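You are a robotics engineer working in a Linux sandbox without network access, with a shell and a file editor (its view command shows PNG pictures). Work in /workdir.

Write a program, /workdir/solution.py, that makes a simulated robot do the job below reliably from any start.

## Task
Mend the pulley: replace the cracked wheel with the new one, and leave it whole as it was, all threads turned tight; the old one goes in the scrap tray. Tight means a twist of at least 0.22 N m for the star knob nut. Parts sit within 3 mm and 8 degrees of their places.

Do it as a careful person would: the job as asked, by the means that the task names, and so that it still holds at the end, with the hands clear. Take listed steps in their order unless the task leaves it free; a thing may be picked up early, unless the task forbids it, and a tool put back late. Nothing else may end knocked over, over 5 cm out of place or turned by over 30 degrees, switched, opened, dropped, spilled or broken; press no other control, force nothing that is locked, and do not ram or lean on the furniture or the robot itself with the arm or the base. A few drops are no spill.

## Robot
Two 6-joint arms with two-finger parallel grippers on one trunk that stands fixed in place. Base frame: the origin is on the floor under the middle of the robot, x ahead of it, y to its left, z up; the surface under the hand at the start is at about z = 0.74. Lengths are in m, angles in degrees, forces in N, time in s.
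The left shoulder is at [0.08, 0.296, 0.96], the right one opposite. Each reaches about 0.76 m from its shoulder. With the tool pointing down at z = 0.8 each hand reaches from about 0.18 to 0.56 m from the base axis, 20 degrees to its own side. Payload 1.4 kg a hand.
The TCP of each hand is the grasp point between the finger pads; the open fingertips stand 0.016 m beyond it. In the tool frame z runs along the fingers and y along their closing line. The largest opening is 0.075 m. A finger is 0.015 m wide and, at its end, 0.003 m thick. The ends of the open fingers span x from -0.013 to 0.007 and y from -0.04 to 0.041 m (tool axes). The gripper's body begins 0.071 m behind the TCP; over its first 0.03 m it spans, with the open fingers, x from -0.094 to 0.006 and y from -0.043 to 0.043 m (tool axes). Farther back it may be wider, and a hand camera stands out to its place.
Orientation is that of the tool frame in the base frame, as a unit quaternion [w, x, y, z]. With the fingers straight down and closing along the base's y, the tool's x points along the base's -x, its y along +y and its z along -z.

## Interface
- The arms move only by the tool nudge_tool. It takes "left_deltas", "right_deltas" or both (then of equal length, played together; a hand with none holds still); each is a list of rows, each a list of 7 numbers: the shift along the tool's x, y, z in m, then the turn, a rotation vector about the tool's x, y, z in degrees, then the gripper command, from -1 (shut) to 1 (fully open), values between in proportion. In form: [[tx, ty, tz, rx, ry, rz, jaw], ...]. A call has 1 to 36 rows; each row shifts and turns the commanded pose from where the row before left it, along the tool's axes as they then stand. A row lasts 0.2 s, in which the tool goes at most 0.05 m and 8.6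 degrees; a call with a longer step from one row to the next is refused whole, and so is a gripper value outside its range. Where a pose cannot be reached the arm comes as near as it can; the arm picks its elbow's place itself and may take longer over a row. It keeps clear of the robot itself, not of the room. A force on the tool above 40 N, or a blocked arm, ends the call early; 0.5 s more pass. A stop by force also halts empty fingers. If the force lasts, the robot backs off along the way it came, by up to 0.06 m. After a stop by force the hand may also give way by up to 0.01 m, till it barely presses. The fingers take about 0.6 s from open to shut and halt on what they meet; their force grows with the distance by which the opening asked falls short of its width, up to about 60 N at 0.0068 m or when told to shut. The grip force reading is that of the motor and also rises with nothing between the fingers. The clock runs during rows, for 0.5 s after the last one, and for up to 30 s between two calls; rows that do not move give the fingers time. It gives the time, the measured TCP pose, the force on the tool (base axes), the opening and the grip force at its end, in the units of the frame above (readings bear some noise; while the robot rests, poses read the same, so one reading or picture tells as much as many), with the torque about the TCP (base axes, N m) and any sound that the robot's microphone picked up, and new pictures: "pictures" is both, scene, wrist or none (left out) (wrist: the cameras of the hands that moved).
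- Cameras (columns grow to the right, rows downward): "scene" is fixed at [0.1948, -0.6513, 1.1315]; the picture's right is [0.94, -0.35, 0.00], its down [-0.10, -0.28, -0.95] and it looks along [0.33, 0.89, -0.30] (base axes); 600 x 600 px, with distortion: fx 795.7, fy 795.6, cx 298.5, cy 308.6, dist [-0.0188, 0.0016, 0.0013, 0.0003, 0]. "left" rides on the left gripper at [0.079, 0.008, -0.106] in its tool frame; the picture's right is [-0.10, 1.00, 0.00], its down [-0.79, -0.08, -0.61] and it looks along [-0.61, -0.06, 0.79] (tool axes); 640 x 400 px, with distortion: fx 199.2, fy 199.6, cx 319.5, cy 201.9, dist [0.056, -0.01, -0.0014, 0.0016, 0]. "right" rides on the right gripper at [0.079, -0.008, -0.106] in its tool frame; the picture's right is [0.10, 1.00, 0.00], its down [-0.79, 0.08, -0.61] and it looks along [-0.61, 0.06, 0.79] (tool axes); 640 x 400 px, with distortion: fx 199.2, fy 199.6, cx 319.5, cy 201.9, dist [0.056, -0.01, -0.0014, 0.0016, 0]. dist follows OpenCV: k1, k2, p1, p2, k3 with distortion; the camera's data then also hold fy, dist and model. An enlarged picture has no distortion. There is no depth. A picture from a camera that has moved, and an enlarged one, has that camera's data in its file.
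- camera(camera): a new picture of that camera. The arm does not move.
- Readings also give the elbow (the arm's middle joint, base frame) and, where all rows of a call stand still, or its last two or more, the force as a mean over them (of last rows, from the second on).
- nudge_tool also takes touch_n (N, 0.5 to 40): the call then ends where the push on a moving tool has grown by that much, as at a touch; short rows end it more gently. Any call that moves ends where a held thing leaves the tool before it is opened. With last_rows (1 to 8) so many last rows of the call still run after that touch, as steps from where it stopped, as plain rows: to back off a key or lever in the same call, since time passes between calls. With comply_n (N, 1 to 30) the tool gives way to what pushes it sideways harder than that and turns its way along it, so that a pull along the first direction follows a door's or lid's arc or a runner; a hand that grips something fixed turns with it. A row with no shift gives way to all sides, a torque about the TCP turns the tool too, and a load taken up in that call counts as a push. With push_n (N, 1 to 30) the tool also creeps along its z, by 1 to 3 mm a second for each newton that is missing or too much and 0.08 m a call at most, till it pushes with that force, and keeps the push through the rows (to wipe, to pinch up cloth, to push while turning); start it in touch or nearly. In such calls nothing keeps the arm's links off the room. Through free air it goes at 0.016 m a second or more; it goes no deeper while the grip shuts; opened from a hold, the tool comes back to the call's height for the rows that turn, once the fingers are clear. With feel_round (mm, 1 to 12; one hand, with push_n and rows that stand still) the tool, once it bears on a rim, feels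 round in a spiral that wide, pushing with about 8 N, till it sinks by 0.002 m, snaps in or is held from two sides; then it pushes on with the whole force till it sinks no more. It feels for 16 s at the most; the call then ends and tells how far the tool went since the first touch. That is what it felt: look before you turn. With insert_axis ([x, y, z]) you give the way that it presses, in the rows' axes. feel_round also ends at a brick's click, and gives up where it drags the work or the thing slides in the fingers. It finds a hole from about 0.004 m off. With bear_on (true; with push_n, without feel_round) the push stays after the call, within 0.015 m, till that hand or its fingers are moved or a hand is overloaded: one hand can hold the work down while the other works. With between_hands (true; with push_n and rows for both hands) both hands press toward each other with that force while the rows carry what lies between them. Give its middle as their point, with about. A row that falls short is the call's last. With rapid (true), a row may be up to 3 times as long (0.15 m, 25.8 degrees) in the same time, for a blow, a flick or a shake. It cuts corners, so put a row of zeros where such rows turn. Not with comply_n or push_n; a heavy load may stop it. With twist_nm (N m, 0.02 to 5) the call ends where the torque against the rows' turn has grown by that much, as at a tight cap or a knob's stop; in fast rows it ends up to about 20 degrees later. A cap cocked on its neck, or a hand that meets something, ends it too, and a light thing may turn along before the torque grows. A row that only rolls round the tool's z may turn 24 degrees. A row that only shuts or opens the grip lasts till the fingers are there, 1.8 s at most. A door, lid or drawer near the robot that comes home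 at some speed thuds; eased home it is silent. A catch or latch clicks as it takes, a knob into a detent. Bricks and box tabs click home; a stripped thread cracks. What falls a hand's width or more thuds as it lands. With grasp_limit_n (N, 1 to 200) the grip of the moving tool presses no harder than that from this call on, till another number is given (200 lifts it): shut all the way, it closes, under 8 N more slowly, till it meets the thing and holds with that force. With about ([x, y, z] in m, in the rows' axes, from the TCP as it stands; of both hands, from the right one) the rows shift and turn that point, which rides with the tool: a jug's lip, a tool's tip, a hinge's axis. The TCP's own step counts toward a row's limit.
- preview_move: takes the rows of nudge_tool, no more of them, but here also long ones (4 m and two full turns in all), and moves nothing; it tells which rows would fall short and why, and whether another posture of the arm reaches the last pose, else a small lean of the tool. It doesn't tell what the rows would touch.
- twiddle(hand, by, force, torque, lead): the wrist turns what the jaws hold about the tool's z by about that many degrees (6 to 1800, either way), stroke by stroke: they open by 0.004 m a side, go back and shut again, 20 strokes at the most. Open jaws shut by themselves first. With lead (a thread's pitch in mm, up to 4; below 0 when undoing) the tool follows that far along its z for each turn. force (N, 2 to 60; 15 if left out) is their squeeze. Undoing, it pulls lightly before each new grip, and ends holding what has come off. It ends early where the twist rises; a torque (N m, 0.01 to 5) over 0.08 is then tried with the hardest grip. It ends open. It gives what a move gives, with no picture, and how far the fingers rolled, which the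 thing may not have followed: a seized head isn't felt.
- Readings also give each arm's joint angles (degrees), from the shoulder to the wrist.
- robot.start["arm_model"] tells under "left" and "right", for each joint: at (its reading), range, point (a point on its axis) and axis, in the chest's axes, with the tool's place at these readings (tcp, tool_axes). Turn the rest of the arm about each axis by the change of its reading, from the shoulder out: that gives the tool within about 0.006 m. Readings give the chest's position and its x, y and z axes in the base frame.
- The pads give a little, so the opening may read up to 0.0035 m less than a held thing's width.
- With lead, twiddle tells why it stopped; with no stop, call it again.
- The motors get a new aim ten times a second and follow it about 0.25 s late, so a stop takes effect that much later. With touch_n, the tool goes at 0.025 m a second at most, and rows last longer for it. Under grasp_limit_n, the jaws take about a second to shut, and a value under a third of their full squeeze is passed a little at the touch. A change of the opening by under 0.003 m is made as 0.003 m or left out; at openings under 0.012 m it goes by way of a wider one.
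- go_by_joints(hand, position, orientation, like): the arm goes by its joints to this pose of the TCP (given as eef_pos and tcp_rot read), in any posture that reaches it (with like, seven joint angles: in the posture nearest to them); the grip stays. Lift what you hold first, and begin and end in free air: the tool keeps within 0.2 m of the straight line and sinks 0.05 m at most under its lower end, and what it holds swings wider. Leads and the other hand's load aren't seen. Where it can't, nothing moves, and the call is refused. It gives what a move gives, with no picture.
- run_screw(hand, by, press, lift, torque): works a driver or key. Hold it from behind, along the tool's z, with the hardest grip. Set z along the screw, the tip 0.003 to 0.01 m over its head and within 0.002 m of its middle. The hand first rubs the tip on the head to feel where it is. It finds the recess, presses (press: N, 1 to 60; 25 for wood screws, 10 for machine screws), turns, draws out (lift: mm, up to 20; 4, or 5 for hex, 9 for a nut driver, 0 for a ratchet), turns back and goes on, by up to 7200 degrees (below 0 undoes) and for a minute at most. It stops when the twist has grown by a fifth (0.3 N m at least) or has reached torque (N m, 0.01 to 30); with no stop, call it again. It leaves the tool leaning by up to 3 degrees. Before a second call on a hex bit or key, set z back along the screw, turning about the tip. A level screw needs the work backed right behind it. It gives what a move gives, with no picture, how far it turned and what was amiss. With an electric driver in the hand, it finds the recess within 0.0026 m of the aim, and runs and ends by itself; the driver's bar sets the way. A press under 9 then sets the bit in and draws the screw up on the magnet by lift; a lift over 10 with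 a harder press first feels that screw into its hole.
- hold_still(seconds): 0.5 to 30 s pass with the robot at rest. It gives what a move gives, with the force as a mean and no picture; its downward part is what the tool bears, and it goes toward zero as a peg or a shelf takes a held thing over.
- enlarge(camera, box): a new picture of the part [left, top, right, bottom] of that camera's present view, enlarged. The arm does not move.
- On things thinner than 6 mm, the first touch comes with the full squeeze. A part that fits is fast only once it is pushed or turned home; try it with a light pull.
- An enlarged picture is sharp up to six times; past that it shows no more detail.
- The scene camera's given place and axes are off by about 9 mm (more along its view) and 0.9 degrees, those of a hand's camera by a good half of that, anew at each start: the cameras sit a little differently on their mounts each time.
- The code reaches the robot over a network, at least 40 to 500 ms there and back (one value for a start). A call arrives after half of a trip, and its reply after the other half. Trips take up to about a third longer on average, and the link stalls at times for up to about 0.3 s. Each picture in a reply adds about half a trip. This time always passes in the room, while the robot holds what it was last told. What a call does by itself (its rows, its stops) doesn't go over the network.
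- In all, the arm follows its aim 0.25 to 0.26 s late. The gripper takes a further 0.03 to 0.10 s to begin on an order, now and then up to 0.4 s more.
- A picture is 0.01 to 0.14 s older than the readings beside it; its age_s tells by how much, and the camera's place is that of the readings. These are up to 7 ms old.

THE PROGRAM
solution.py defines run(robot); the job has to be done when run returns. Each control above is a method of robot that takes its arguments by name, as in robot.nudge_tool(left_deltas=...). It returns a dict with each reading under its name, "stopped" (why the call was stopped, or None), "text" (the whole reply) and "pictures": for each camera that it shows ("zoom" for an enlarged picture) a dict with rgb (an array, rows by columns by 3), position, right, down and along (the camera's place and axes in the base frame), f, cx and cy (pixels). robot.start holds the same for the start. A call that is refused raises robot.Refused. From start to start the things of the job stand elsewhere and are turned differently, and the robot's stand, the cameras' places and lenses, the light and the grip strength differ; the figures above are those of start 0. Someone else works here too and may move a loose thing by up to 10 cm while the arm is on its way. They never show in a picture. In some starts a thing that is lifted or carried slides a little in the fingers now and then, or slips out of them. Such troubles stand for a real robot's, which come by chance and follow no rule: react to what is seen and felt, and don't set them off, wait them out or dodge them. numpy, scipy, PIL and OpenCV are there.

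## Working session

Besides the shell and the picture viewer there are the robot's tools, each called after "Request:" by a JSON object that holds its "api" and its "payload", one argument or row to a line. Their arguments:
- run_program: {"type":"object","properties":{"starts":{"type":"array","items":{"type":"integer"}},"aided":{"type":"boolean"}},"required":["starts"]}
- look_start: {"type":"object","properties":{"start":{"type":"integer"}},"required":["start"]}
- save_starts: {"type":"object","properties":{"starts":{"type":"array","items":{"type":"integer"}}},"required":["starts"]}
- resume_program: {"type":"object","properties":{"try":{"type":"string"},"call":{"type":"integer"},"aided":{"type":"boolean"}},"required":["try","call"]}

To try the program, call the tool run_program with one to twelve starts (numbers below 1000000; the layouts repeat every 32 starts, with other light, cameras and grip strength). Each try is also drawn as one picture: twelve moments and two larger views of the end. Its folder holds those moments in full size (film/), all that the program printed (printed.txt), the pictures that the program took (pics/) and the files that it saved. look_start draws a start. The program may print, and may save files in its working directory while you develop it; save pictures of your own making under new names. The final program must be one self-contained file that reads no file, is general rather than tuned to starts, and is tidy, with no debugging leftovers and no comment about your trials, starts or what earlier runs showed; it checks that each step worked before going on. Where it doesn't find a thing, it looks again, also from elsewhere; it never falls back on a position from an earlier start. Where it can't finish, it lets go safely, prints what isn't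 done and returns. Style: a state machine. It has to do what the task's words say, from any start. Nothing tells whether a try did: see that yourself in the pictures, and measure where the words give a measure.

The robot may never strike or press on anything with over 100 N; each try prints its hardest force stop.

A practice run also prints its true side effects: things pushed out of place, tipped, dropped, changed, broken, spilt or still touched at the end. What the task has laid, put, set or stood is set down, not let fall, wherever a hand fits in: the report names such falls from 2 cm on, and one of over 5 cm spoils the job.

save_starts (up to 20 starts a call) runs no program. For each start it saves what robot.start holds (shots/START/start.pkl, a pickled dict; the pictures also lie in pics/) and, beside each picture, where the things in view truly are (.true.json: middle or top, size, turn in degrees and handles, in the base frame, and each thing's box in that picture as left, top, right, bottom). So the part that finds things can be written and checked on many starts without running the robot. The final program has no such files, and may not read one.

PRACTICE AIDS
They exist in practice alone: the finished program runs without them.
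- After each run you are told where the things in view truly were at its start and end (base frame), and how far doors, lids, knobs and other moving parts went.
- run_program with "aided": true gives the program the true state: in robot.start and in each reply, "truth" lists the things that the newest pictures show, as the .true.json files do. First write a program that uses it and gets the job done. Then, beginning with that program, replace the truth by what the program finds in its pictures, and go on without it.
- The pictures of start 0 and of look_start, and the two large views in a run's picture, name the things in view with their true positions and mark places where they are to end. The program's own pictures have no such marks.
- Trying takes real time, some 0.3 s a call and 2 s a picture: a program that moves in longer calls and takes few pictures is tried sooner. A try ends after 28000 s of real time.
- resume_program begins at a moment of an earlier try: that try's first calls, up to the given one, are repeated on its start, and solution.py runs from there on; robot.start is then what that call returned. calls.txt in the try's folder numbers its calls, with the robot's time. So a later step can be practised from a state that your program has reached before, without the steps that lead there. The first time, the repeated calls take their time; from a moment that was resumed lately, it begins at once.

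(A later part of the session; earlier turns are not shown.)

```bash
cd /workdir && wc -l src/*.py && cat runs/019_start3/log.txt | tail -50
```

```text
  171 src/a_geom.py
  146 src/b_model.py
  238 src/c_vision.py
  292 src/d_arm.py
  188 src/e_bench.py
  302 src/f_hands.py
  130 src/g_knobs.py
  108 src/y_debug.py
 1575 total
      colour scrap tray 148.2027 109.22955 19.718334
      candidate scrap tray 0.76 (np.int64(3), np.int64(-265), np.float64(3.085837381277952)) 0.38 208 [   4.95 -269.92    0.27]
      colour scrap tray 117.62009 104.09248 26.095764
      candidate scrap tray 0.56 (np.int64(-13), np.int64(-266), np.float64(3.085837381277952)) 0.39 208 [ -12.61 -273.25    0.53]
      colour scrap tray 141.35197 106.60254 41.01951
      candidate scrap tray 0.41 (np.int64(3), np.int64(-243), np.float64(3.085837381277952)) 0.29 208 [   5.15 -242.52    0.09]
      colour scrap tray 175.45013 132.15099 12.812685
      candidate scrap tray 0.95 (np.int64(8), np.int64(-290), np.float64(89.48928405706062)) 0.61 208 [   7.16 -288.23   -0.32]
      colour scrap tray 148.02505 109.348915 19.041952
      candidate scrap tray 0.76 (np.int64(5), np.int64(-264), np.float64(89.48928405706062)) 0.42 208 [   6.8  -260.79   -0.02]
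      colour scrap tray 179.39664 134.91965 30.001842
      candidate scrap tray 0.60 (np.int64(-13), np.int64(-291), np.float64(3.085837381277952)) 0.29 208 [ -16.32 -287.75   -0.18]
      colour scrap tray 115.387024 103.08031 26.271292
      candidate scrap tray 0.58 (np.int64(-12), np.int64(-262), np.float64(89.48928405706062)) 0.26 208 [ -16.1  -260.53   -0.07]
wheel True tray True
STATE over.pkl call 380
pick new wheel left merit 9.6 heading -43 tilt 30
   sight new wheel 0.76 402 [ -19.45 -165.68   -0.33] lean 1.0
   sight new wheel 0.66 380 [ -19.64 -165.7    -0.21] lean 1.0
   sight new wheel 0.61 352 [ -18.99 -166.     -0.29] lean 0.7
   at [ 0.8  -0.02  0.5  -0.08 -0.19 -0.05] F [ 5.9 -6.  -0.1]
   gap 56.4
Traceback (most recent call last):
  File "solution.py", line 1560, in run
    try: f(robot)
         ~^^^^^^^
  File "solution.py", line 1586, in run
    b.pick(L,th,goal(seat)); overlay(b,L,'held')
    ~~~~~~^^^^^^^^^^^^^^^^^
  File "solution.py", line 1227, in pick
    self.watch_load(arm)
    ~~~~~~~~~~~~~~~^^^^^
  File "solution.py", line 1257, in watch_load
    fit = self.fit_load(arm, spread_of(5, 5, 10, 10), better=fit.support)
  File "solution.py", line 952, in fit_load
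    fit = self.fit_things(arm, [arm.load], arm.load.pose, spread)
  File "solution.py", line 1550, in _watched
    fit = _fit_things(self, arm, things, prior, spread, **k)
  File "solution.py", line 937, in fit_things
    return fit_pose(shots, prior, spread, rounds=rounds)
  File "solution.py", line 454, in fit_pose
    T, search, weight = prior, spread, np.linalg.inv(spread)
                                       ~~~~~~~~~~~~~^^^^^^^^
numpy.linalg.LinAlgError: Singular matrix

STATE exc.pkl call 397
```

```bash
cd /workdir && cat src/a_geom.py src/b_model.py
```

```text
import math

import cv2
import numpy as np
from scipy.spatial import ConvexHull
from scipy.spatial.transform import Rotation

# ----------------------------------------------------------------------------------------------
# Rigid poses (4 x 4 matrices; millimetres and degrees throughout)
# ----------------------------------------------------------------------------------------------

UP = np.array([0.0, 0.0, 1.0])


def turn(rotvec):
    return Rotation.from_rotvec(np.radians(rotvec)).as_matrix()


def rotvec(R):
    return np.degrees(Rotation.from_matrix(R).as_rotvec())


def pose(p=(0, 0, 0), R=None):
    T = np.eye(4)
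    T[:3, 3] = p
    if R is not None:
        T[:3, :3] = R
    return T


def upright(p, yaw=0.0):
    return pose(p, turn([0, 0, yaw]))


def inverse(T):
    return pose(-T[:3, :3].T @ T[:3, 3], T[:3, :3].T)


def apply(T, points):
    return np.asarray(points, float) @ T[:3, :3].T + T[:3, 3]


def moved(T, step):
    """T shifted by step[:3] and turned about its own origin by step[3:], in the outer axes."""
    return pose(T[:3, 3] + step[:3], turn(step[3:]) @ T[:3, :3])


def shifted(T, shift):
    return pose(T[:3, 3] + shift, T[:3, :3])


def difference(A, B):
    """The step that moves B to A."""
    return np.r_[A[:3, 3] - B[:3, 3], rotvec(A[:3, :3] @ B[:3, :3].T)]


def between(A, B, share):
    return moved(A, difference(B, A) * share)


def unit(v):
    v = np.asarray(v, float)
    return v / np.maximum(np.linalg.norm(v, axis=-1, keepdims=True), 1e-12)


def norm(v):
    return float(np.linalg.norm(v))


def wrap(angle, period=360.0):
    return (angle + period / 2) % period - period / 2


def yaw_of(T):
    return math.degrees(math.atan2(T[1, 0] - T[0, 1], T[0, 0] + T[1, 1]))


def lean_of(T):
    return math.degrees(math.acos(np.clip(T[2, 2], -1, 1)))


# ----------------------------------------------------------------------------------------------
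# Shapes: every thing is a stack of slabs, each an outline drawn up between two heights
# ----------------------------------------------------------------------------------------------

def circle(radius, lobes=0, depth=0.0):
    a = np.linspace(0, 2 * np.pi, 72, endpoint=False)
    r = radius - depth * (1 - np.cos(lobes * a)) / 2
    return np.c_[r * np.cos(a), r * np.sin(a)]


def oblong(x, y, size_x, size_y, corner):
    points = []
    for k, (sx, sy) in enumerate([(1, 1), (-1, 1), (-1, -1), (1, -1)]):
        a = np.radians(np.linspace(0, 90, 7 if corner > 2 else 2) + 90 * k)
        points.append(np.c_[x + sx * (size_x / 2 - corner) + corner * np.cos(a),
                            y + sy * (size_y / 2 - corner) + corner * np.sin(a)])
    return np.vstack(points)


def hull_planes(points):
    return np.unique(np.round(ConvexHull(points).equations, 6), axis=0)


class Slab:
    """`hole` marks an inner outline, of which only the rim is looked for and which hides nothing."""

    def __init__(self, outline, low, high, colour, bevel=0.0, hole=False, spacing=2.0, seen=True):
        self.low, self.high, self.colour, self.bevel = low, high, colour, bevel
        self.hole, self.seen, self.corners = hole, seen, outline
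        sides = np.roll(outline, -1, 0) - outline
        lengths = np.linalg.norm(sides, axis=1)
        self.corner_normals = unit(np.c_[sides[:, 1], -sides[:, 0]])
        ends = np.cumsum(lengths)
        at = (np.arange(max(16, int(ends[-1] / spacing))) + 0.5)
        at *= ends[-1] / len(at)
        k = np.searchsorted(ends, at)
        self.points = outline[k] + sides[k] * (1 - (ends[k] - at) / lengths[k])[:, None]
        self.normals = self.corner_normals[k]
        coarse = outline[::3] if len(outline) > 40 else outline
        self.vertices = np.vstack([np.c_[coarse, np.full(len(coarse), z)] for z in (low, high)])
        self.planes = None if hole else hull_planes(self.vertices)

    def distance(self, points):
        """How far points lie outside the outline, seen from above."""
        return (points[:, :2] @ self.corner_normals.T - (self.corners * self.corner_normals).sum(1)).max(1)

    def edges(self, eye):
        """Points on the edges facing `eye`: places, directions, outward ways, and which are outlines."""
        found = []
        flat = np.c_[self.normals, np.zeros(len(self.normals))]
        along = np.cross(UP, flat)
        side_seen = ((eye[:2] - self.points) * self.normals).sum(1) > 0
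        for z, sign in ((self.high, 1), (self.low, -1)):
            face_seen = (eye[2] - z) * sign > 0
            at = np.c_[self.points, np.full(len(self.points), z)]
            across = unit(np.cross(along, at - eye))
            middle = unit(flat + sign * UP)
            if self.hole:
                if face_seen:
                    across *= np.sign((across * flat).sum(1))[:, None]
                    found.append((at, along, across, np.zeros(len(at), bool)))
                continue
            across *= np.sign((across * (flat if face_seen else middle)).sum(1))[:, None]
            rim = side_seen != face_seen
            at = at + self.bevel * (np.where(rim[:, None], across, middle) - flat - sign * UP)
            keep = side_seen | face_seen
            found.append((at[keep], along[keep], across[keep], rim[keep]))
        if not self.hole and self.high - self.low > 3:
            front = ((eye[:2] - self.corners) * self.corner_normals).sum(1) > 0
            heights = np.arange(self.low + 1.5, self.high - 1.0, 2.0)
            for k in np.nonzero(front != np.roll(front, 1))[0]:
                at = np.c_[np.tile(self.corners[k], (len(heights), 1)), heights]
                across = unit(np.cross(UP, at - eye))
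                across *= np.sign(across[:, :2] @ (self.corner_normals[k] + self.corner_normals[k - 1]))[:, None]
                found.append((at, np.tile(UP, (len(at), 1)), across, np.ones(len(at), bool)))
        if not found:
            return np.zeros((0, 3)), np.zeros((0, 3)), np.zeros((0, 3)), np.zeros(0, bool)
        return tuple(np.concatenate(part) for part in zip(*found))


def hidden(planes, eye, points, margin):
    """Which of the sight lines from `eye` to `points` pass through the convex solid `planes`."""
    start = planes[:, :3] @ eye + planes[:, 3] - margin
    rays = points - eye
    rate = rays @ planes[:, :3].T
    with np.errstate(divide="ignore", invalid="ignore"):
        cross = -start / rate
    enter = np.where(rate < 0, cross, -np.inf).max(1)
    leave = np.where(rate >= 0, cross, np.inf).min(1)
    return (enter < leave) & (leave > 0) & (enter < 1 - (2.5 * abs(margin) + 0.8) / np.linalg.norm(rays, axis=1))


# ----------------------------------------------------------------------------------------------
# The things of the job. The board frame has its origin on the board, under the block's middle.
# ----------------------------------------------------------------------------------------------

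BOARD_HEIGHT, TABLE = 749.0, -9.0
BOARD_X, BOARD_Y = (-115.0, 205.0), (-390.0, 390.0)
STUD_OFFSET, STUD_TOP = 36.0, 57.0
WHEEL_SEAT, SPACER_SEAT, COVER_SEAT, WASHER_SEAT, KNOB_SEAT = 9.0, 29.5, 42.0, 47.0, 51.0
RAIL_Y, RAIL_TOP = 220.0, 10.0
TRAY_FLOOR = 4.0


def batten(x, y, size_x, size_y, height, spacing=2.5):
    return Slab(oblong(x, y, size_x, size_y, 0.01), 0.0, height, "wood", spacing=spacing)


def board_slabs():
    slabs = [Slab(oblong(sum(BOARD_X) / 2, 0, BOARD_X[1] - BOARD_X[0] - 0.6, 780, 0.01), -9, 0, "board", spacing=12)]
    for sign in (1, -1):
        slabs += [batten(30.4, sign * 37.5, 10.9, 34.7, 6.6), batten(-30.4, sign * 37.5, 10.9, 34.7, 6.6),
                  batten(0, sign * 76.4, 35.6, 10.9, 6.6), batten(135.1 + sign * 6, 0, 3.5, 179.7, 7.3, 7),
                  batten(0, RAIL_Y + sign * 40, 79.7, 7.5, 9.4, 3.5)]
    return slabs


def base_slabs():
    slabs = [Slab(oblong(0, 0, 48, 140, 12), 0, 4.8, "red", 0.3, spacing=2.5)]
    for y in (STUD_OFFSET, -STUD_OFFSET):
        slabs += [Slab(circle(11) + [0, y], 4.8, 9, "steel", 0.3), Slab(circle(6) + [0, y], 9, 41.5, "steel", seen=False),
                  Slab(circle(3.9) + [0, y], 41.5, STUD_TOP, "steel", 1.2)]
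    return slabs


def wheel_slabs(radius, colour):
    return [Slab(circle(radius), 0, 3, colour, 0.5), Slab(circle(radius - 6), 3, 17, colour, seen=False),
            Slab(circle(6.7), 19, 19, "bore", hole=True), Slab(circle(radius), 17, 20, colour, 0.5)]


def spacer_slabs():
    return [Slab(circle(6.7), 11, 11, "bore", hole=True), Slab(circle(11), 0, 12, "brass", 0.5, spacing=1.5)]


def cover_slabs():
    holes = [Slab(circle(5) + [0, y], 4.8, 4.8, "steel", hole=True) for y in (STUD_OFFSET, -STUD_OFFSET)]
    return holes + [Slab(oblong(0, 0, 48, 140, 12), 0.1, 4.8, "red", 0.3)]


def washer_slabs():
    return [Slab(circle(5.1), 3.8, 3.8, "steel", hole=True), Slab(circle(13), 0, 4, "steel", 0.3, spacing=1.5)]


def knob_slabs():
    return [Slab(circle(10), 0, 7.9, "black", 0.3, spacing=1.5),
            Slab(circle(17.85, 6, 2.35), 7.9, 21, "black", 0.6, spacing=1.5)]


def tray_slabs():
    walls = [Slab(oblong(53.5 * x, 53.5 * y, 110 - 107 * abs(x), 110 - 107 * abs(y), 0.01), 0, 25, "yellow", seen=False)
             for x, y in ((1, 0), (-1, 0), (0, 1), (0, -1))]
    return walls + [Slab(oblong(0, 0, 110, 110, 12), 0, TRAY_FLOOR, "yellow", seen=False),
                    Slab(oblong(0, 0, 110, 110, 12), 25, 25, "yellow", hole=True, spacing=4)]


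class Thing:
    """A rigid thing, with its origin in the middle of its underside. Its last slab is its top."""

    def __init__(self, name, slabs, width=0.0, tips=0.0, period=0.0):
        self.name, self.slabs = name, slabs
        self.width = width          # between the fingers
        self.tips = tips            # the height of the fingertips above its underside in a good grip
        self.period = period        # the turn after which it looks the same; 0 if it is round
        self.height = max(slab.high for slab in slabs)
        self.radius = max(np.linalg.norm(slab.corners, axis=1).max() for slab in slabs)
        self.pose = None            # in the board frame; None while its place is unknown
        self.grip = None            # in the tool frame, while a hand holds it
        self.lost = False           # whether it has to be looked for
        self.solids = [slab for slab in slabs if slab.planes is not None and slab.colour != "board"]

    @property
    def place(self):
        return self.pose[:3, 3].copy()

    @property
    def middle(self):
        return apply(self.pose, (0, 0, self.height / 2))


# A finger's cross-sections in the tool frame: z, front x, back x, thickness.
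FINGER = [(16.0, -5.9, 3.55, 2.03), (14.5, -8.6, 5.0, 2.44), (-11.8, -30.1, 4.7, 7.3),
          (-30.0, -41.2, 4.5, 15.0), (-71.0, -80.0, 5.0, 36.0)]


def finger_rings(gap, side):
    inner = gap / 2 + 0.3
    return np.array([[[front, side * inner, z], [back, side * inner, z],
                      [back, side * (inner + thick), z], [front, side * (inner + thick), z]]
                     for z, front, back, thick in FINGER])


def hand_solids(gap):
    """The gripper as convex solids in the tool frame."""
    solids = [hull_planes([[x, y, z] for x in (-94, 12) for y in (-75, 75) for z in (-64, -200)])]
    for side in (1, -1):
        rings = finger_rings(gap, side)
        solids += [hull_planes(np.vstack(rings[a:b])) for a, b in ((0, 3), (2, 4), (3, 5))]
    return solids


def finger_outline(gap, eye):
    """Points on the outline of both fingers' lower parts as seen from `eye`, all in the tool frame."""
    found, solids = [], []
    for side in (1, -1):
        rings = finger_rings(gap, side)
        for a, b, count in zip(rings, rings[1:], (3, 16, 8)):
            middle = (a.mean(0) + b.mean(0)) / 2
            solids.append(hull_planes(np.vstack([a, b])))
            normals = unit(np.cross(np.roll(a, -1, 0) - a, b - a))
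            normals *= np.sign(((a - middle) * normals).sum(1))[:, None]
            front = ((eye - a) * normals).sum(1) > 0
            lines = [(a[k], b[k], count) for k in range(4) if front[k] != front[k - 1]]
            if a[0, 2] == FINGER[0][0]:
                lines += [(a[k], a[(k + 1) % 4], 5) for k in range(4) if front[k]]
            for p, q, n in lines:
                at = p + (q - p) * ((np.arange(n) + 0.5) / n)[:, None]
                out = unit(np.cross(q - p, at - eye))
                out *= np.sign(((at - middle) * out).sum(1))[:, None]
                found.append((at, np.tile(unit(q - p), (n, 1)), out))
    at, along, out = (np.concatenate(part) for part in zip(*found))
    free = ~np.any([hidden(planes, eye, at + 0.7 * out, 0.0) for planes in solids], axis=0)
    return at[free], along[free], out[free]


def hand_points(gap):
    """Points on the side of the gripper and its camera that faces the work, in the tool frame."""
    points = [[x, y, -71] for x in np.linspace(-94, 6, 7) for y in np.linspace(-43, 43, 6)]
    points += [[x, y, -101] for x in np.linspace(-94, 20, 6) for y in (-65, 65)]
    points += [[x, y, z] for x, z in ((45, -100), (68, -88), (88, -98), (104, -112), (112, -130)) for y in (-30, 0, 30)]
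    for side in (1, -1):
        rings = finger_rings(gap, side)
        for a, b in zip(rings, rings[1:]):
            for share in (0, 0.33, 0.66):
                ring = a + (b - a) * share
                points += [*ring, (ring[0] + ring[1]) / 2, (ring[2] + ring[3]) / 2]
    return np.array(points, float)
```

```bash
cd /workdir && cat src/c_vision.py
```

```text
# ----------------------------------------------------------------------------------------------
# Vision: shapes are fitted to the edges in pictures
# ----------------------------------------------------------------------------------------------

# How log(red, green, blue) differs between the inside of an edge and its outside.
CONTRAST = {"red": (1, -1, 0), "board": (1, -1, 0), "wood": (0.4, 1, -0.9), "black": (-1, 0, 0), "white": (0, 0, 1),
            "olive": (0, 1, -1), "yellow": (0, 1, -1), "brass": (0, 0, 0), "steel": (0, 0, 0),
            "bore": (-0.3, -0.3, -0.3), "crease": (0.3, 0.3, 0.3)}

# The ranges of green / red and of blue / red that a face of each colour shows.
HUES = {"red": ((0, 0.7), (0, 0.7)), "white": ((0.8, 1.3), (0.68, 1.5)), "olive": ((0.65, 1.1), (0, 0.66)),
        "yellow": ((0.55, 1.1), (0, 0.55)), "brass": ((0.5, 1.1), (0, 0.7))}


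class View:
    def __init__(self, picture):
        self.rgb = picture["rgb"]
        self.size = np.array(self.rgb.shape[1::-1])
        self.focal = np.array([picture["f"], picture.get("fy", picture["f"])], float)
        self.centre = np.array([picture["cx"], picture["cy"]], float)
        self.distortion = np.array(picture.get("dist", np.zeros(5)), float)
        axes = np.c_[picture["right"], picture["down"], picture["along"]]
        self.told = pose(np.array(picture["position"]) * 1000, Rotation.from_matrix(axes).as_matrix())
        self.image = cv2.GaussianBlur(self.rgb.astype(np.float32), (0, 0), 0.7)

    def project(self, points):
        x, y = np.moveaxis(points[..., :2] / np.maximum(points[..., 2:], 1.0), -1, 0)
        k1, k2, p1, p2 = self.distortion[:4]
        r2 = np.minimum(x * x + y * y, 4.5)
        gain = 1 + k1 * r2 + k2 * r2 * r2
        return np.stack([x * gain + 2 * p1 * x * y + p2 * (r2 + 2 * x * x),
                         y * gain + p1 * (r2 + 2 * y * y) + 2 * p2 * x * y], -1) * self.focal + self.centre

    def rays(self, pixels):
        rays = np.c_[(pixels - self.centre) / self.focal, np.ones(len(pixels))] * 100
        for _ in range(6):
            rays[:, :2] += 80 * (pixels - self.project(rays)) / self.focal
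        return unit(rays)

    def shows(self, points, pixels):
        return (points[..., 2] > 25) & (pixels > 3).all(-1) & (pixels < self.size - 4).all(-1)

    def colours(self, pixels, image=None):
        pixels = np.clip(pixels, -1e4, 1e4).astype(np.float32)
        return cv2.remap(self.image if image is None else image, pixels[..., 0], pixels[..., 1], cv2.INTER_LINEAR,
                         borderMode=cv2.BORDER_REPLICATE)


class Edges:
    """Model edge points: places, directions, outward ways and the colour contrast expected across them."""

    def __init__(self, at, along, out, contrast):
        self.at, self.along, self.out, self.contrast = at, along, out, contrast


def unhidden(points, eye, solids, own=None):
    """Which points `eye` can see past the solids, given as (pose, planes, margin, slab)."""
    free = np.ones(len(points), bool)
    for T, planes, margin, slab in solids:
        if slab is own and own is not None or not free.any():
            continue
        back = inverse(T)
        free[free] = ~hidden(planes, apply(back, eye), apply(back, points[free]), margin)
    return free


def visible_edges(placed, eye, solids):
    """The edges of the (pose, slab) pairs in `placed` that `eye` can see."""
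    found = [(np.zeros((0, 3)),) * 4]
    for T, slab in placed:
        if not slab.seen:
            continue
        at, along, out, rim = slab.edges(apply(inverse(T), eye))
        keep = at[:, 2] > {"wood": 1.2, "board": -1.0}.get(slab.colour, -np.inf)
        at, along, out = apply(T, at), along @ T[:3, :3].T, out @ T[:3, :3].T
        keep[keep] = unhidden(at[keep], eye, solids, slab)
        crease = CONTRAST["crease" if slab.colour in ("wood", "board", "red", "white") else "steel"]
        contrast = np.where((rim | slab.hole)[:, None], CONTRAST[slab.colour], crease)
        found.append((at[keep], along[keep], out[keep], contrast[keep]))
    return Edges(*(np.concatenate(part) for part in zip(*found)))


def edge_candidates(view, camera, edges, origin, spread):
    """For each edge point the likeliest picture edges across it.

    Gives how each point's pixel offset grows as the model moves about `origin`, the candidates' offsets and
    scores, the offsets' prior spread and the precision that can be had; None if the search would be too wide.
    """
    back = inverse(camera)
    local = apply(back, edges.at)
    pixels = view.project(local)
    inside = view.shows(local, pixels)
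    if inside.sum() < 4:
        return None
    local, pixels = local[inside], pixels[inside]
    slopes = np.stack([(view.project(local + 0.1 * back[:3, k]) - pixels) / 0.1 for k in range(3)], -1)
    tangent = unit(np.einsum("nij,nj->ni", slopes, edges.along[inside]))
    normal = np.c_[tangent[:, 1], -tangent[:, 0]]
    normal *= np.where(np.einsum("ni,nij,nj->n", normal, slopes, edges.out[inside]) < 0, -1, 1)[:, None]
    pull = np.einsum("ni,nij->nj", normal, slopes)
    rows = np.c_[pull, np.radians(np.cross(edges.at[inside] - origin, pull))]
    doubt = np.sqrt(np.einsum("ni,ij,nj->n", rows, spread, rows))
    precision = np.hypot(0.45, 0.15 * np.linalg.norm(pull, axis=1))
    reach = int(np.percentile(2.5 * doubt + 3 * precision, 90)) + 2
    if reach > 45 and view.focal[0] > 300 and not view.distortion.any():
        return None
    steps = np.arange(-min(reach, 45) - 2, min(reach, 45) + 3)
    line = pixels[:, None] + steps[None, :, None] * normal[:, None]
    profile = sum(view.colours(line + side * tangent[:, None]) for side in (-1.5, 0.0, 1.5)) / 3
    change = np.linalg.norm(profile[:, 2:] - profile[:, :-2], axis=2) / 2
    before, here, after = change[:, :-2], change[:, 1:-1], change[:, 2:]
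    strength = here * np.sqrt(100 / (profile[:, 2:-2].mean(2) + 15))
    logs = np.log(profile + 10)
    agree = np.einsum("nlc,nc->nl", logs[:, :-4] - logs[:, 4:], edges.contrast[inside])
    scores = (here > before) & (here >= after) & (strength > 2.5)
    scores = scores * np.minimum(strength / 9, 1) * np.clip(0.75 + 12 * agree, 0.08, 1)
    offsets = steps[2:-2] + 0.5 * (before - after) / np.minimum(before - 2 * here + after, -1e-6)
    likely = scores * np.exp(-0.25 * steps[2:-2] ** 2 / (doubt ** 2 + 4 * precision ** 2)[:, None])
    best = np.argsort(-likely, axis=1)[:, :4]
    return rows, np.take_along_axis(offsets, best, 1), np.take_along_axis(scores, best, 1), doubt, precision


class Fit:
    """A fitted pose, its covariance, the share of edge points that were met, and their number."""

    def __init__(self, T, spread, support, count):
        self.pose, self.spread, self.support, self.count = T, spread, support, count


def fit_pose(shots, prior, spread, sign=1, rounds=3):
    """Fit one pose to pictures. `shots(T)` lists (view, camera pose, edges) if the pose is T.

    `sign` is 1 where the edges move with the pose and -1 where the camera does.
    """
    T, search, weight = prior, spread, np.linalg.inv(spread)
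    result = Fit(prior, spread, 0.0, 0)
    for done in range(rounds):
        found = [edge_candidates(view, camera, edges, T[:3, 3], search) for view, camera, edges in shots(T)]
        found = [part for part in found if part is not None]
        if not found:
            return result
        rows, offsets, scores, doubt, precision = (np.concatenate(part) for part in zip(*found))
        rows = sign * rows
        pulled = difference(prior, T)

        def settle(step, blurs):
            for blur in blurs:
                width = np.hypot(precision, blur * doubt)
                miss = offsets - (rows @ step)[:, None]
                odds = scores * np.exp(-0.5 * (miss / width[:, None]) ** 2)
                share = odds / (odds.sum(1, keepdims=True) + 0.15) / (6 * width[:, None] ** 2)
                normal = rows.T @ (rows * share.sum(1)[:, None]) + weight
                step = np.linalg.solve(normal, rows.T @ (share * offsets).sum(1) + weight @ pulled)
            merit = np.log(odds.sum(1) + 0.15).sum() / 6 - 0.5 * (step - pulled) @ weight @ (step - pulled)
            return merit, step, normal

        starts = [np.zeros(6)]
        if done == 0 and np.median(doubt / precision) > 2:
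            values, ways = np.linalg.eigh(search)
            starts += list(np.random.default_rng(0).normal(size=(24, 6)) * np.sqrt(np.abs(values)) @ ways.T)
        _, step, normal = max((settle(start, (0.7, 0.5, 0.35, 0.25, 0.18, 0.12, 0.06, 0.0, 0.0)) for start in starts),
                              key=lambda outcome: outcome[0])
        near = np.abs(offsets - (rows @ step)[:, None]) < 2 * precision[:, None]
        T = moved(T, step)
        result = Fit(T, np.linalg.inv(normal), float(((scores * near).max(1) > 0.25).mean()), len(rows))
        search = 0.08 * search + 2 * result.spread
    return result


def spread_of(shift, rise, tilt, spin):
    return np.diag(np.square([shift, shift, rise, tilt, tilt, spin]))


def fit_fingers(shots, nominal):
    """The tool's pose in its camera's frame, from (view, opening) pairs that show the bare fingers."""
    start, best = nominal, None
    for view, gap in shots:
        def one(T, view=view, gap=gap):
            return [(view, np.eye(4), finger_edges(T, gap))]
        trial = fit_pose(one, nominal, spread_of(5, 5, 0.5, 0.5), rounds=4)
        if best is None or trial.support > best:
            start, best = trial.pose, trial.support
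    prior = pose(start[:3, 3], nominal[:3, :3])
    return fit_pose(lambda T: [(view, np.eye(4), finger_edges(T, gap)) for view, gap in shots],
                    prior, spread_of(2, 2, 0.4, 0.4), rounds=4)


def finger_edges(T, gap):
    at, along, out = finger_outline(gap, inverse(T)[:3, 3])
    return Edges(apply(T, at), along @ T[:3, :3].T, out @ T[:3, :3].T, np.tile(CONTRAST["black"], (len(at), 1)))


def red_patches(view, camera, height):
    """Middles and headings of red patches that have about the block's size if they lie at `height`."""
    red = view.image[..., 0] - view.image[..., 1:].max(2) > 0.33 * (view.image[..., 0] + 15)
    count, labels = cv2.connectedComponents(cv2.morphologyEx(red.astype(np.uint8), cv2.MORPH_CLOSE, np.ones((5, 5))))
    patches = []
    for label in range(1, count):
        rows, columns = np.nonzero(labels == label)
        if len(rows) < 150:
            continue
        rays = view.rays(np.c_[columns, rows].astype(float)) @ camera[:3, :3].T
        if rays[:, 2].max() > -0.15:
            continue
        points = camera[:2, 3] + rays[:, :2] * ((height - camera[2, 3]) / rays[:, 2:])
        middle, sides, angle = cv2.minAreaRect(points.astype(np.float32))
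        if 110 < max(sides) < 220 and 40 < min(sides) < 120 and norm(middle) < 750:
            patches.append((norm(middle - camera[:2, 3]), np.array(middle), wrap(angle + 90 * (sides[0] > sides[1]), 180)))
    return [patch[1:] for patch in sorted(patches, key=lambda patch: patch[0])]


def outline_matches(view, camera, slab, around, height, reach, yaws, count):
    """Where on a level plane the picture best shows the slab's top outline: (score, x, y, yaw), best first."""
    half = int(reach + np.linalg.norm(slab.corners, axis=1).max() + 4)
    axis = np.arange(-half, half + 1.0)
    grid = np.stack([*np.meshgrid(around[0] + axis, around[1] + axis), np.full((len(axis),) * 2, height)], -1)
    local = apply(inverse(camera), grid)
    pixels = view.project(local)
    plan = cv2.GaussianBlur(np.log(view.colours(pixels) + 20), (0, 0), 1.0)
    shown = cv2.erode(view.shows(local, pixels).astype(np.uint8), np.ones((5, 5)))
    gx, gy = (cv2.Sobel(plan, cv2.CV_32F, k, 1 - k) / 8 for k in (1, 0))
    xx, xy, yy = (gx * gx).sum(2), (gx * gy).sum(2), (gy * gy).sum(2)
    weight = shown / (xx + yy + 0.025 ** 2)
    straight, slanted = ((xx - yy) * weight).astype(np.float32), (2 * xy * weight).astype(np.float32)
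    every = max(1, len(slab.points) // 48)
    span, best, best_yaw = 2 * int(reach) + 1, -np.inf, 0.0
    for yaw in yaws:
        R = turn([0, 0, yaw])[:2, :2]
        corners = np.round(slab.points[::every] @ R.T).astype(int) + half - int(reach)
        score = sum(straight[y:y + span, x:x + span] * (nx * nx - ny * ny) + slanted[y:y + span, x:x + span] * 2 * nx * ny
                    for (x, y), (nx, ny) in zip(corners, slab.normals[::every] @ R.T)) / len(corners)
        best, best_yaw = np.maximum(best, score), np.where(score > best, yaw, best_yaw)
    best = best.astype(np.float32)
    rows, columns = np.nonzero((best == cv2.dilate(best, np.ones((11, 11)))) & (best > 0.15))
    return sorted(((best[r, c], around[0] + c - int(reach), around[1] + r - int(reach), best_yaw[r, c])
                   for r, c in zip(rows, columns)), reverse=True)[:count]
```

```bash
cd /workdir && cat src/d_arm.py
```

```text
# ----------------------------------------------------------------------------------------------
# An arm: its kinematics, where its tool truly is, and its moves
# ----------------------------------------------------------------------------------------------

FINGERS_DOWN = np.diag([-1.0, 1.0, -1.0])
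FULL_OPENING = 75.0
SLACK = 0.13            # the play of a joint either way, in degrees
PRESSING = 4.0          # an upward force on the tool that friction alone does not explain, in newtons


class Trouble(Exception):
    """A step did not work."""


class Slipped(Trouble):
    """A thing has left the fingers."""

    def __init__(self, arm):
        super().__init__("the %s slipped out of the fingers" % arm.load.name)
        arm.load.lost = True
        arm.load.grip = arm.load = None


def attitude(heading, tilt):
    """The tool's axes with the pads upright and the fingers tilted forward, toward `heading`."""
    return turn([0, 0, heading]) @ turn([0, -tilt, 0]) @ FINGERS_DOWN


def reaching(point, heading, tilt):
    """The tool's pose with the middle of the pads over `point` and the fingertips at its height."""
    return pose(np.array(point, float) + turn([0, 0, heading]) @ [-6.0, 0.0, 16.0], attitude(heading, tilt))


def swung(tool, axis, angle, rise=0.0):
    """The tool's pose after a turn about the upright line through `axis`."""
    return upright(np.r_[axis[:2], rise], angle) @ pose(np.r_[-axis[:2], 0]) @ tool


def heading_of(tool):
    return math.degrees(math.atan2(-tool[0, 1], tool[1, 1]))


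def tilt_of(tool):
    return math.degrees(math.atan2(-tool[2, 0], -tool[2, 2]))


class Chain:
    """The kinematics of one arm in the base frame."""

    JOINTS = [0, 1, 3, 4, 5, 6]

    def __init__(self, model, chest):
        self.rest = np.array(model["at"], float)[self.JOINTS]
        self.limits = np.array(model["range"], float)[self.JOINTS]
        self.points = apply(chest, np.array(model["point"])[self.JOINTS] * 1000)
        self.axes = unit(np.array(model["axis"])[self.JOINTS]) @ chest[:3, :3].T
        self.tool = chest @ pose(np.array(model["tcp"]) * 1000,
                                 Rotation.from_matrix(np.array(model["tool_axes"]).T).as_matrix())

    def forward(self, angles):
        """The tool's pose, its Jacobian, and the joints' places."""
        T, points, axes = np.eye(4), [], []
        for point, axis, R in zip(self.points, self.axes, turn(self.axes * (angles - self.rest)[:, None])):
            points.append(apply(T, point))
            axes.append(T[:3, :3] @ axis)
            T = T @ pose(point - R @ point, R)
        tool, points, axes = T @ self.tool, np.array(points), np.array(axes)
        return tool, np.r_[np.radians(np.cross(axes, tool[:3, 3] - points)).T, axes.T], points

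    def solve(self, tool):
        """Joint angles for a tool pose with the elbow up, or None."""
        away = tool[:3, 3] - self.points[0]
        swing = math.degrees(math.atan2(away[1], away[0]))
        angles = np.array([swing * self.axes[0, 2], 40, 80, 35, 90, 0])
        angles[5] = wrap(heading_of(tool) - swing) * -self.axes[0, 2]
        scale = np.array([1, 1, 1, 4, 4, 4.0])
        for _ in range(25):
            here, jacobian, _ = self.forward(angles)
            miss, jacobian = difference(tool, here) * scale, jacobian * scale[:, None]
            if norm(miss) < 0.2:
                return angles
            step = np.linalg.solve(jacobian.T @ jacobian + 0.02 * np.eye(6), jacobian.T @ miss)
            angles = np.clip(angles + step * min(1.0, 25 / np.abs(step).max()), *self.limits.T)
        return None

    def ease(self, tool):
        """How many degrees the pose leaves to the joints' ends and to a stretched elbow; below 0 out of reach."""
        angles = self.solve(tool)
        if angles is None:
            return -1.0
        return float(min((angles - self.limits[:, 0]).min(), (self.limits[:, 1] - angles).min(), (angles[2] - 25) / 2))


class Arm:
    """Moves one arm by true poses in the board frame.

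    The readings miss the true pose by joint offsets, sag and play. A Kalman filter learns these from the
    hand's camera; its last six states hold what the others leave unexplained around the present posture.
    """

    DOUBTS = ([0.5, 0.5, 0.5, 2.5, 2.5, 2.5] + [1.5] * 3 + [25, 25, 6] + [0.7] * 3 + [0.6] * 3
              + [0.06, 0.1, 0.8, 0.8] + [0.04] * 6 + [0.7] * 3 + [0.15] * 3)

    def __init__(self, robot, side):
        start = robot.start
        self.robot, self.side = robot, side
        self.chain = Chain(start["arm_model"][side],
                           pose(np.array(start["chest position"]) * 1000, np.array(start["chest axes"], float).T))
        self.board = np.eye(4)          # the board frame in the base frame, as first found
        self.play = np.zeros(6)
        self.reading = self.angles = None
        self.forget()
        self.take(start)
        self.aim = self.reading.copy()
        self.jaw = FULL_OPENING
        self.mount = inverse(View(start["pictures"][side]).told) @ self.reading      # the tool seen from its camera
        self.load = None
        self.parked = False
        self.fresh = None               # the picture that came with the last move

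    def forget(self):
        self.state = np.zeros(len(self.DOUBTS))
        self.state[-12] = -SLACK
        self.covariance = np.diag(np.square(self.DOUBTS))

    def take(self, reply):
        w, x, y, z = reply[self.side + "_tcp_rot"]
        reading = pose(np.array(reply[self.side + "_eef_pos"]) * 1000, Rotation.from_quat([x, y, z, w]).as_matrix())
        angles = np.array(reply[self.side + "_joint angles"], float)[Chain.JOINTS]
        if self.reading is not None:
            step = difference(reading, self.reading)
            change = angles - self.angles
            if np.abs(change).max() < 3:
                change = np.linalg.lstsq(self.chain.forward(angles)[1], step, rcond=1e-3)[0]
            self.play = np.clip(self.play + change / SLACK, -1, 1)
            self.unsettle(min(1.0, 0.12 + norm(step[:3]) / 120 + norm(step[3:]) / 50))
        self.reading, self.angles = reading, angles
        self.gap = reply[self.side + "_finger_gap"] * 1000
        self.force = np.array(reply[self.side + "_ft_force"], float)
        self.torque = np.array(reply[self.side + "_ft_torque"], float)
        self.reply = reply

    def unsettle(self, share):
        """Forget this share of what is known about the local error."""
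        keep = math.sqrt(max(0.0, 1 - share))
        self.state[-6:] *= keep
        self.covariance[-6:] *= keep
        self.covariance[:, -6:] *= keep
        self.covariance[-6:, -6:] += np.diag(np.square(self.DOUBTS[-6:])) * share * max(1.0, share) * 2

    def causes(self, angles):
        """How each state of the filter moves the tool at these joint angles."""
        tool, jacobian, joints = self.chain.forward(angles)
        masses = [(1, 14, joints[1:3].mean(0)), (2, 10, joints[2:4].mean(0)), (3, 8, joints[4]),
                  (4, 10, joints[5] + 40 * tool[:3, 2])]
        moments = [sum(np.cross(at - joints[k], -weight * UP) @ jacobian[3:, k]
                       for first, weight, at in masses if first >= k) / 1000 for k in range(1, 5)]
        moments = np.array(moments) - [12, 6.3, 0.9, 0]
        return np.c_[jacobian, np.r_[np.zeros((3, 3)), jacobian[3:, 3:]], np.eye(6)[:, :3],
                     np.kron(np.eye(2), tool[:3, :3]), jacobian[:, 1:5] * moments, jacobian * self.play, np.eye(6)]

    @property
    def tool(self):
        return inverse(self.board) @ moved(self.reading, self.causes(self.angles) @ self.state)

    @property
    def camera(self):
        return self.tool @ inverse(self.mount)

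    def spread(self):
        causes, axes = self.causes(self.angles), np.kron(np.eye(2), self.board[:3, :3].T)
        return axes @ causes @ self.covariance @ causes.T @ axes.T

    def learn(self, fit):
        """Take in a tool pose that was fitted to pictures with this filter's prediction as its prior."""
        causes = np.kron(np.eye(2), self.board[:3, :3].T) @ self.causes(self.angles)
        before = causes @ self.covariance @ causes.T
        gain = self.covariance @ causes.T @ np.linalg.inv(before)
        self.state = self.state + gain @ difference(fit.pose, self.tool)
        self.covariance = self.covariance - gain @ (before - fit.spread) @ gain.T

    def as_read(self, tool):
        """What the readings will say when the tool truly has this pose."""
        true = self.board @ tool
        angles = self.chain.solve(moved(true, -self.causes(self.angles) @ self.state))
        return moved(true, -self.causes(self.angles if angles is None else angles) @ self.state)

    def ease(self, tool):
        return self.chain.ease(moved(self.board @ tool, -self.causes(self.angles) @ self.state))

    def rows_to(self, aim, stride, swing, least=1):
        """Rows that take the aim straight to a new one."""
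        step = difference(aim, self.aim)
        count = max(least, math.ceil(norm(step[:3]) / stride), math.ceil(norm(step[3:]) / swing))
        rows = []
        for _ in range(count):
            back = self.aim[:3, :3].T
            rows.append([*(back @ step[:3] / count / 1000).tolist(), *(back @ step[3:] / count).tolist(),
                         float(np.clip(2 * self.jaw / FULL_OPENING - 1, -1, 1))])
            self.aim = moved(self.aim, step / count)
        return rows

    def run(self, rows, picture=False, **options):
        """Play rows. Gives why they were stopped, or None; raises Slipped if the load has left the fingers."""
        for first in range(0, len(rows), 36):
            shot = picture and first + 36 >= len(rows)
            reply = self.robot.nudge_tool(**{self.side + "_deltas": rows[first:first + 36]},
                                          pictures="wrist" if shot else "none", **options)
            self.take(reply)
            self.fresh = reply.get("pictures", {}).get(self.side)
            if reply["stopped"]:
                self.aim = self.reading.copy()
                break
        if self.load is not None:
            self.load.pose = self.tool @ self.load.grip
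            if self.gap < self.load.width - 8:
                raise Slipped(self)
        return reply["stopped"]

    @property
    def strain(self):
        """How far the aim lies from the tool, which friction, weight and contact hold back."""
        return difference(self.aim, self.reading)

    def travel(self, tools, stride=16.0, swing=7.0, **options):
        """Go through true poses in free air."""
        offset = self.strain * 0.4
        offset[2] = np.clip(self.strain[2], 0, 12)
        aims = [moved(self.as_read(tool), offset) for tool in tools]
        return self.run([row for aim in aims for row in self.rows_to(aim, stride, swing)], **options)

    def follow(self, tools, stride=8.0, swing=8.2, **options):
        """Go through true poses, of which the first is meant to be the present one."""
        offset = difference(self.aim, self.as_read(tools[0]))
        aims = [moved(self.as_read(tool), offset) for tool in tools[1:]]
        return self.run([row for aim in aims for row in self.rows_to(aim, stride, swing)], **options)

    def shift(self, step, stride=6.0, swing=4.0, least=1, **options):
        """Move the aim by a step given in the board's axes."""
        step = np.kron(np.eye(2), self.board[:3, :3]) @ step
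        return self.run(self.rows_to(moved(self.aim, step), stride, swing, least), **options)

    def correction(self, tool):
        """A step toward a pose. Small misses are partly chance, so they are not made up in full."""
        miss = difference(tool, self.tool)
        miss[:2] *= 0.7 if norm(miss[:2]) < 2.5 else 0.9
        miss[3:] *= 0.8
        return miss

    def home_in(self, tool, aside=1.0, below=1.0, above=1.0, tries=8):
        """Nudge the tool until it is no farther beside, below and above a pose than this."""
        for _ in range(tries):
            miss, step = difference(tool, self.tool), self.correction(tool)
            level = -above < miss[2] < below
            if level and norm(miss[:2]) < aside and norm(miss[3:]) < 1.0:
                return True
            if level or (miss[2] < 0 and self.force[2] > PRESSING):
                step[2] = 0
            if self.shift(step):
                break
        return False

    def rise_to(self, height, **options):
        """Go straight up until the tool is at least at this height."""
        over = self.tool
        for _ in range(6):
            short = height - self.tool[2, 3]
            if short <= 0:
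                return True
            step = self.correction(over)
            step[2] = short + 2 + max(0.0, -self.strain[2])
            if self.shift(step, stride=8.0, **options):
                break
        return self.tool[2, 3] >= height

    def set_jaw(self, opening, **options):
        self.jaw = float(np.clip(opening, 0, FULL_OPENING))
        return self.shift(np.zeros(6), least=2, **options)

    def snapshot(self):
        picture = self.fresh or self.robot.camera(camera=self.side)["pictures"][self.side]
        self.fresh = None
        return View(picture)

    def enlarged(self, view, point, times):
        """An enlarged view about a point given in the camera's frame."""
        half = view.size / times / 2
        middle = np.clip(view.project(np.asarray(point, float)), half, view.size - half)
        box = [int(v) for v in np.r_[middle - half, middle + half]]
        return View(self.robot.enlarge(camera=self.side, box=box)["pictures"]["zoom"])
```

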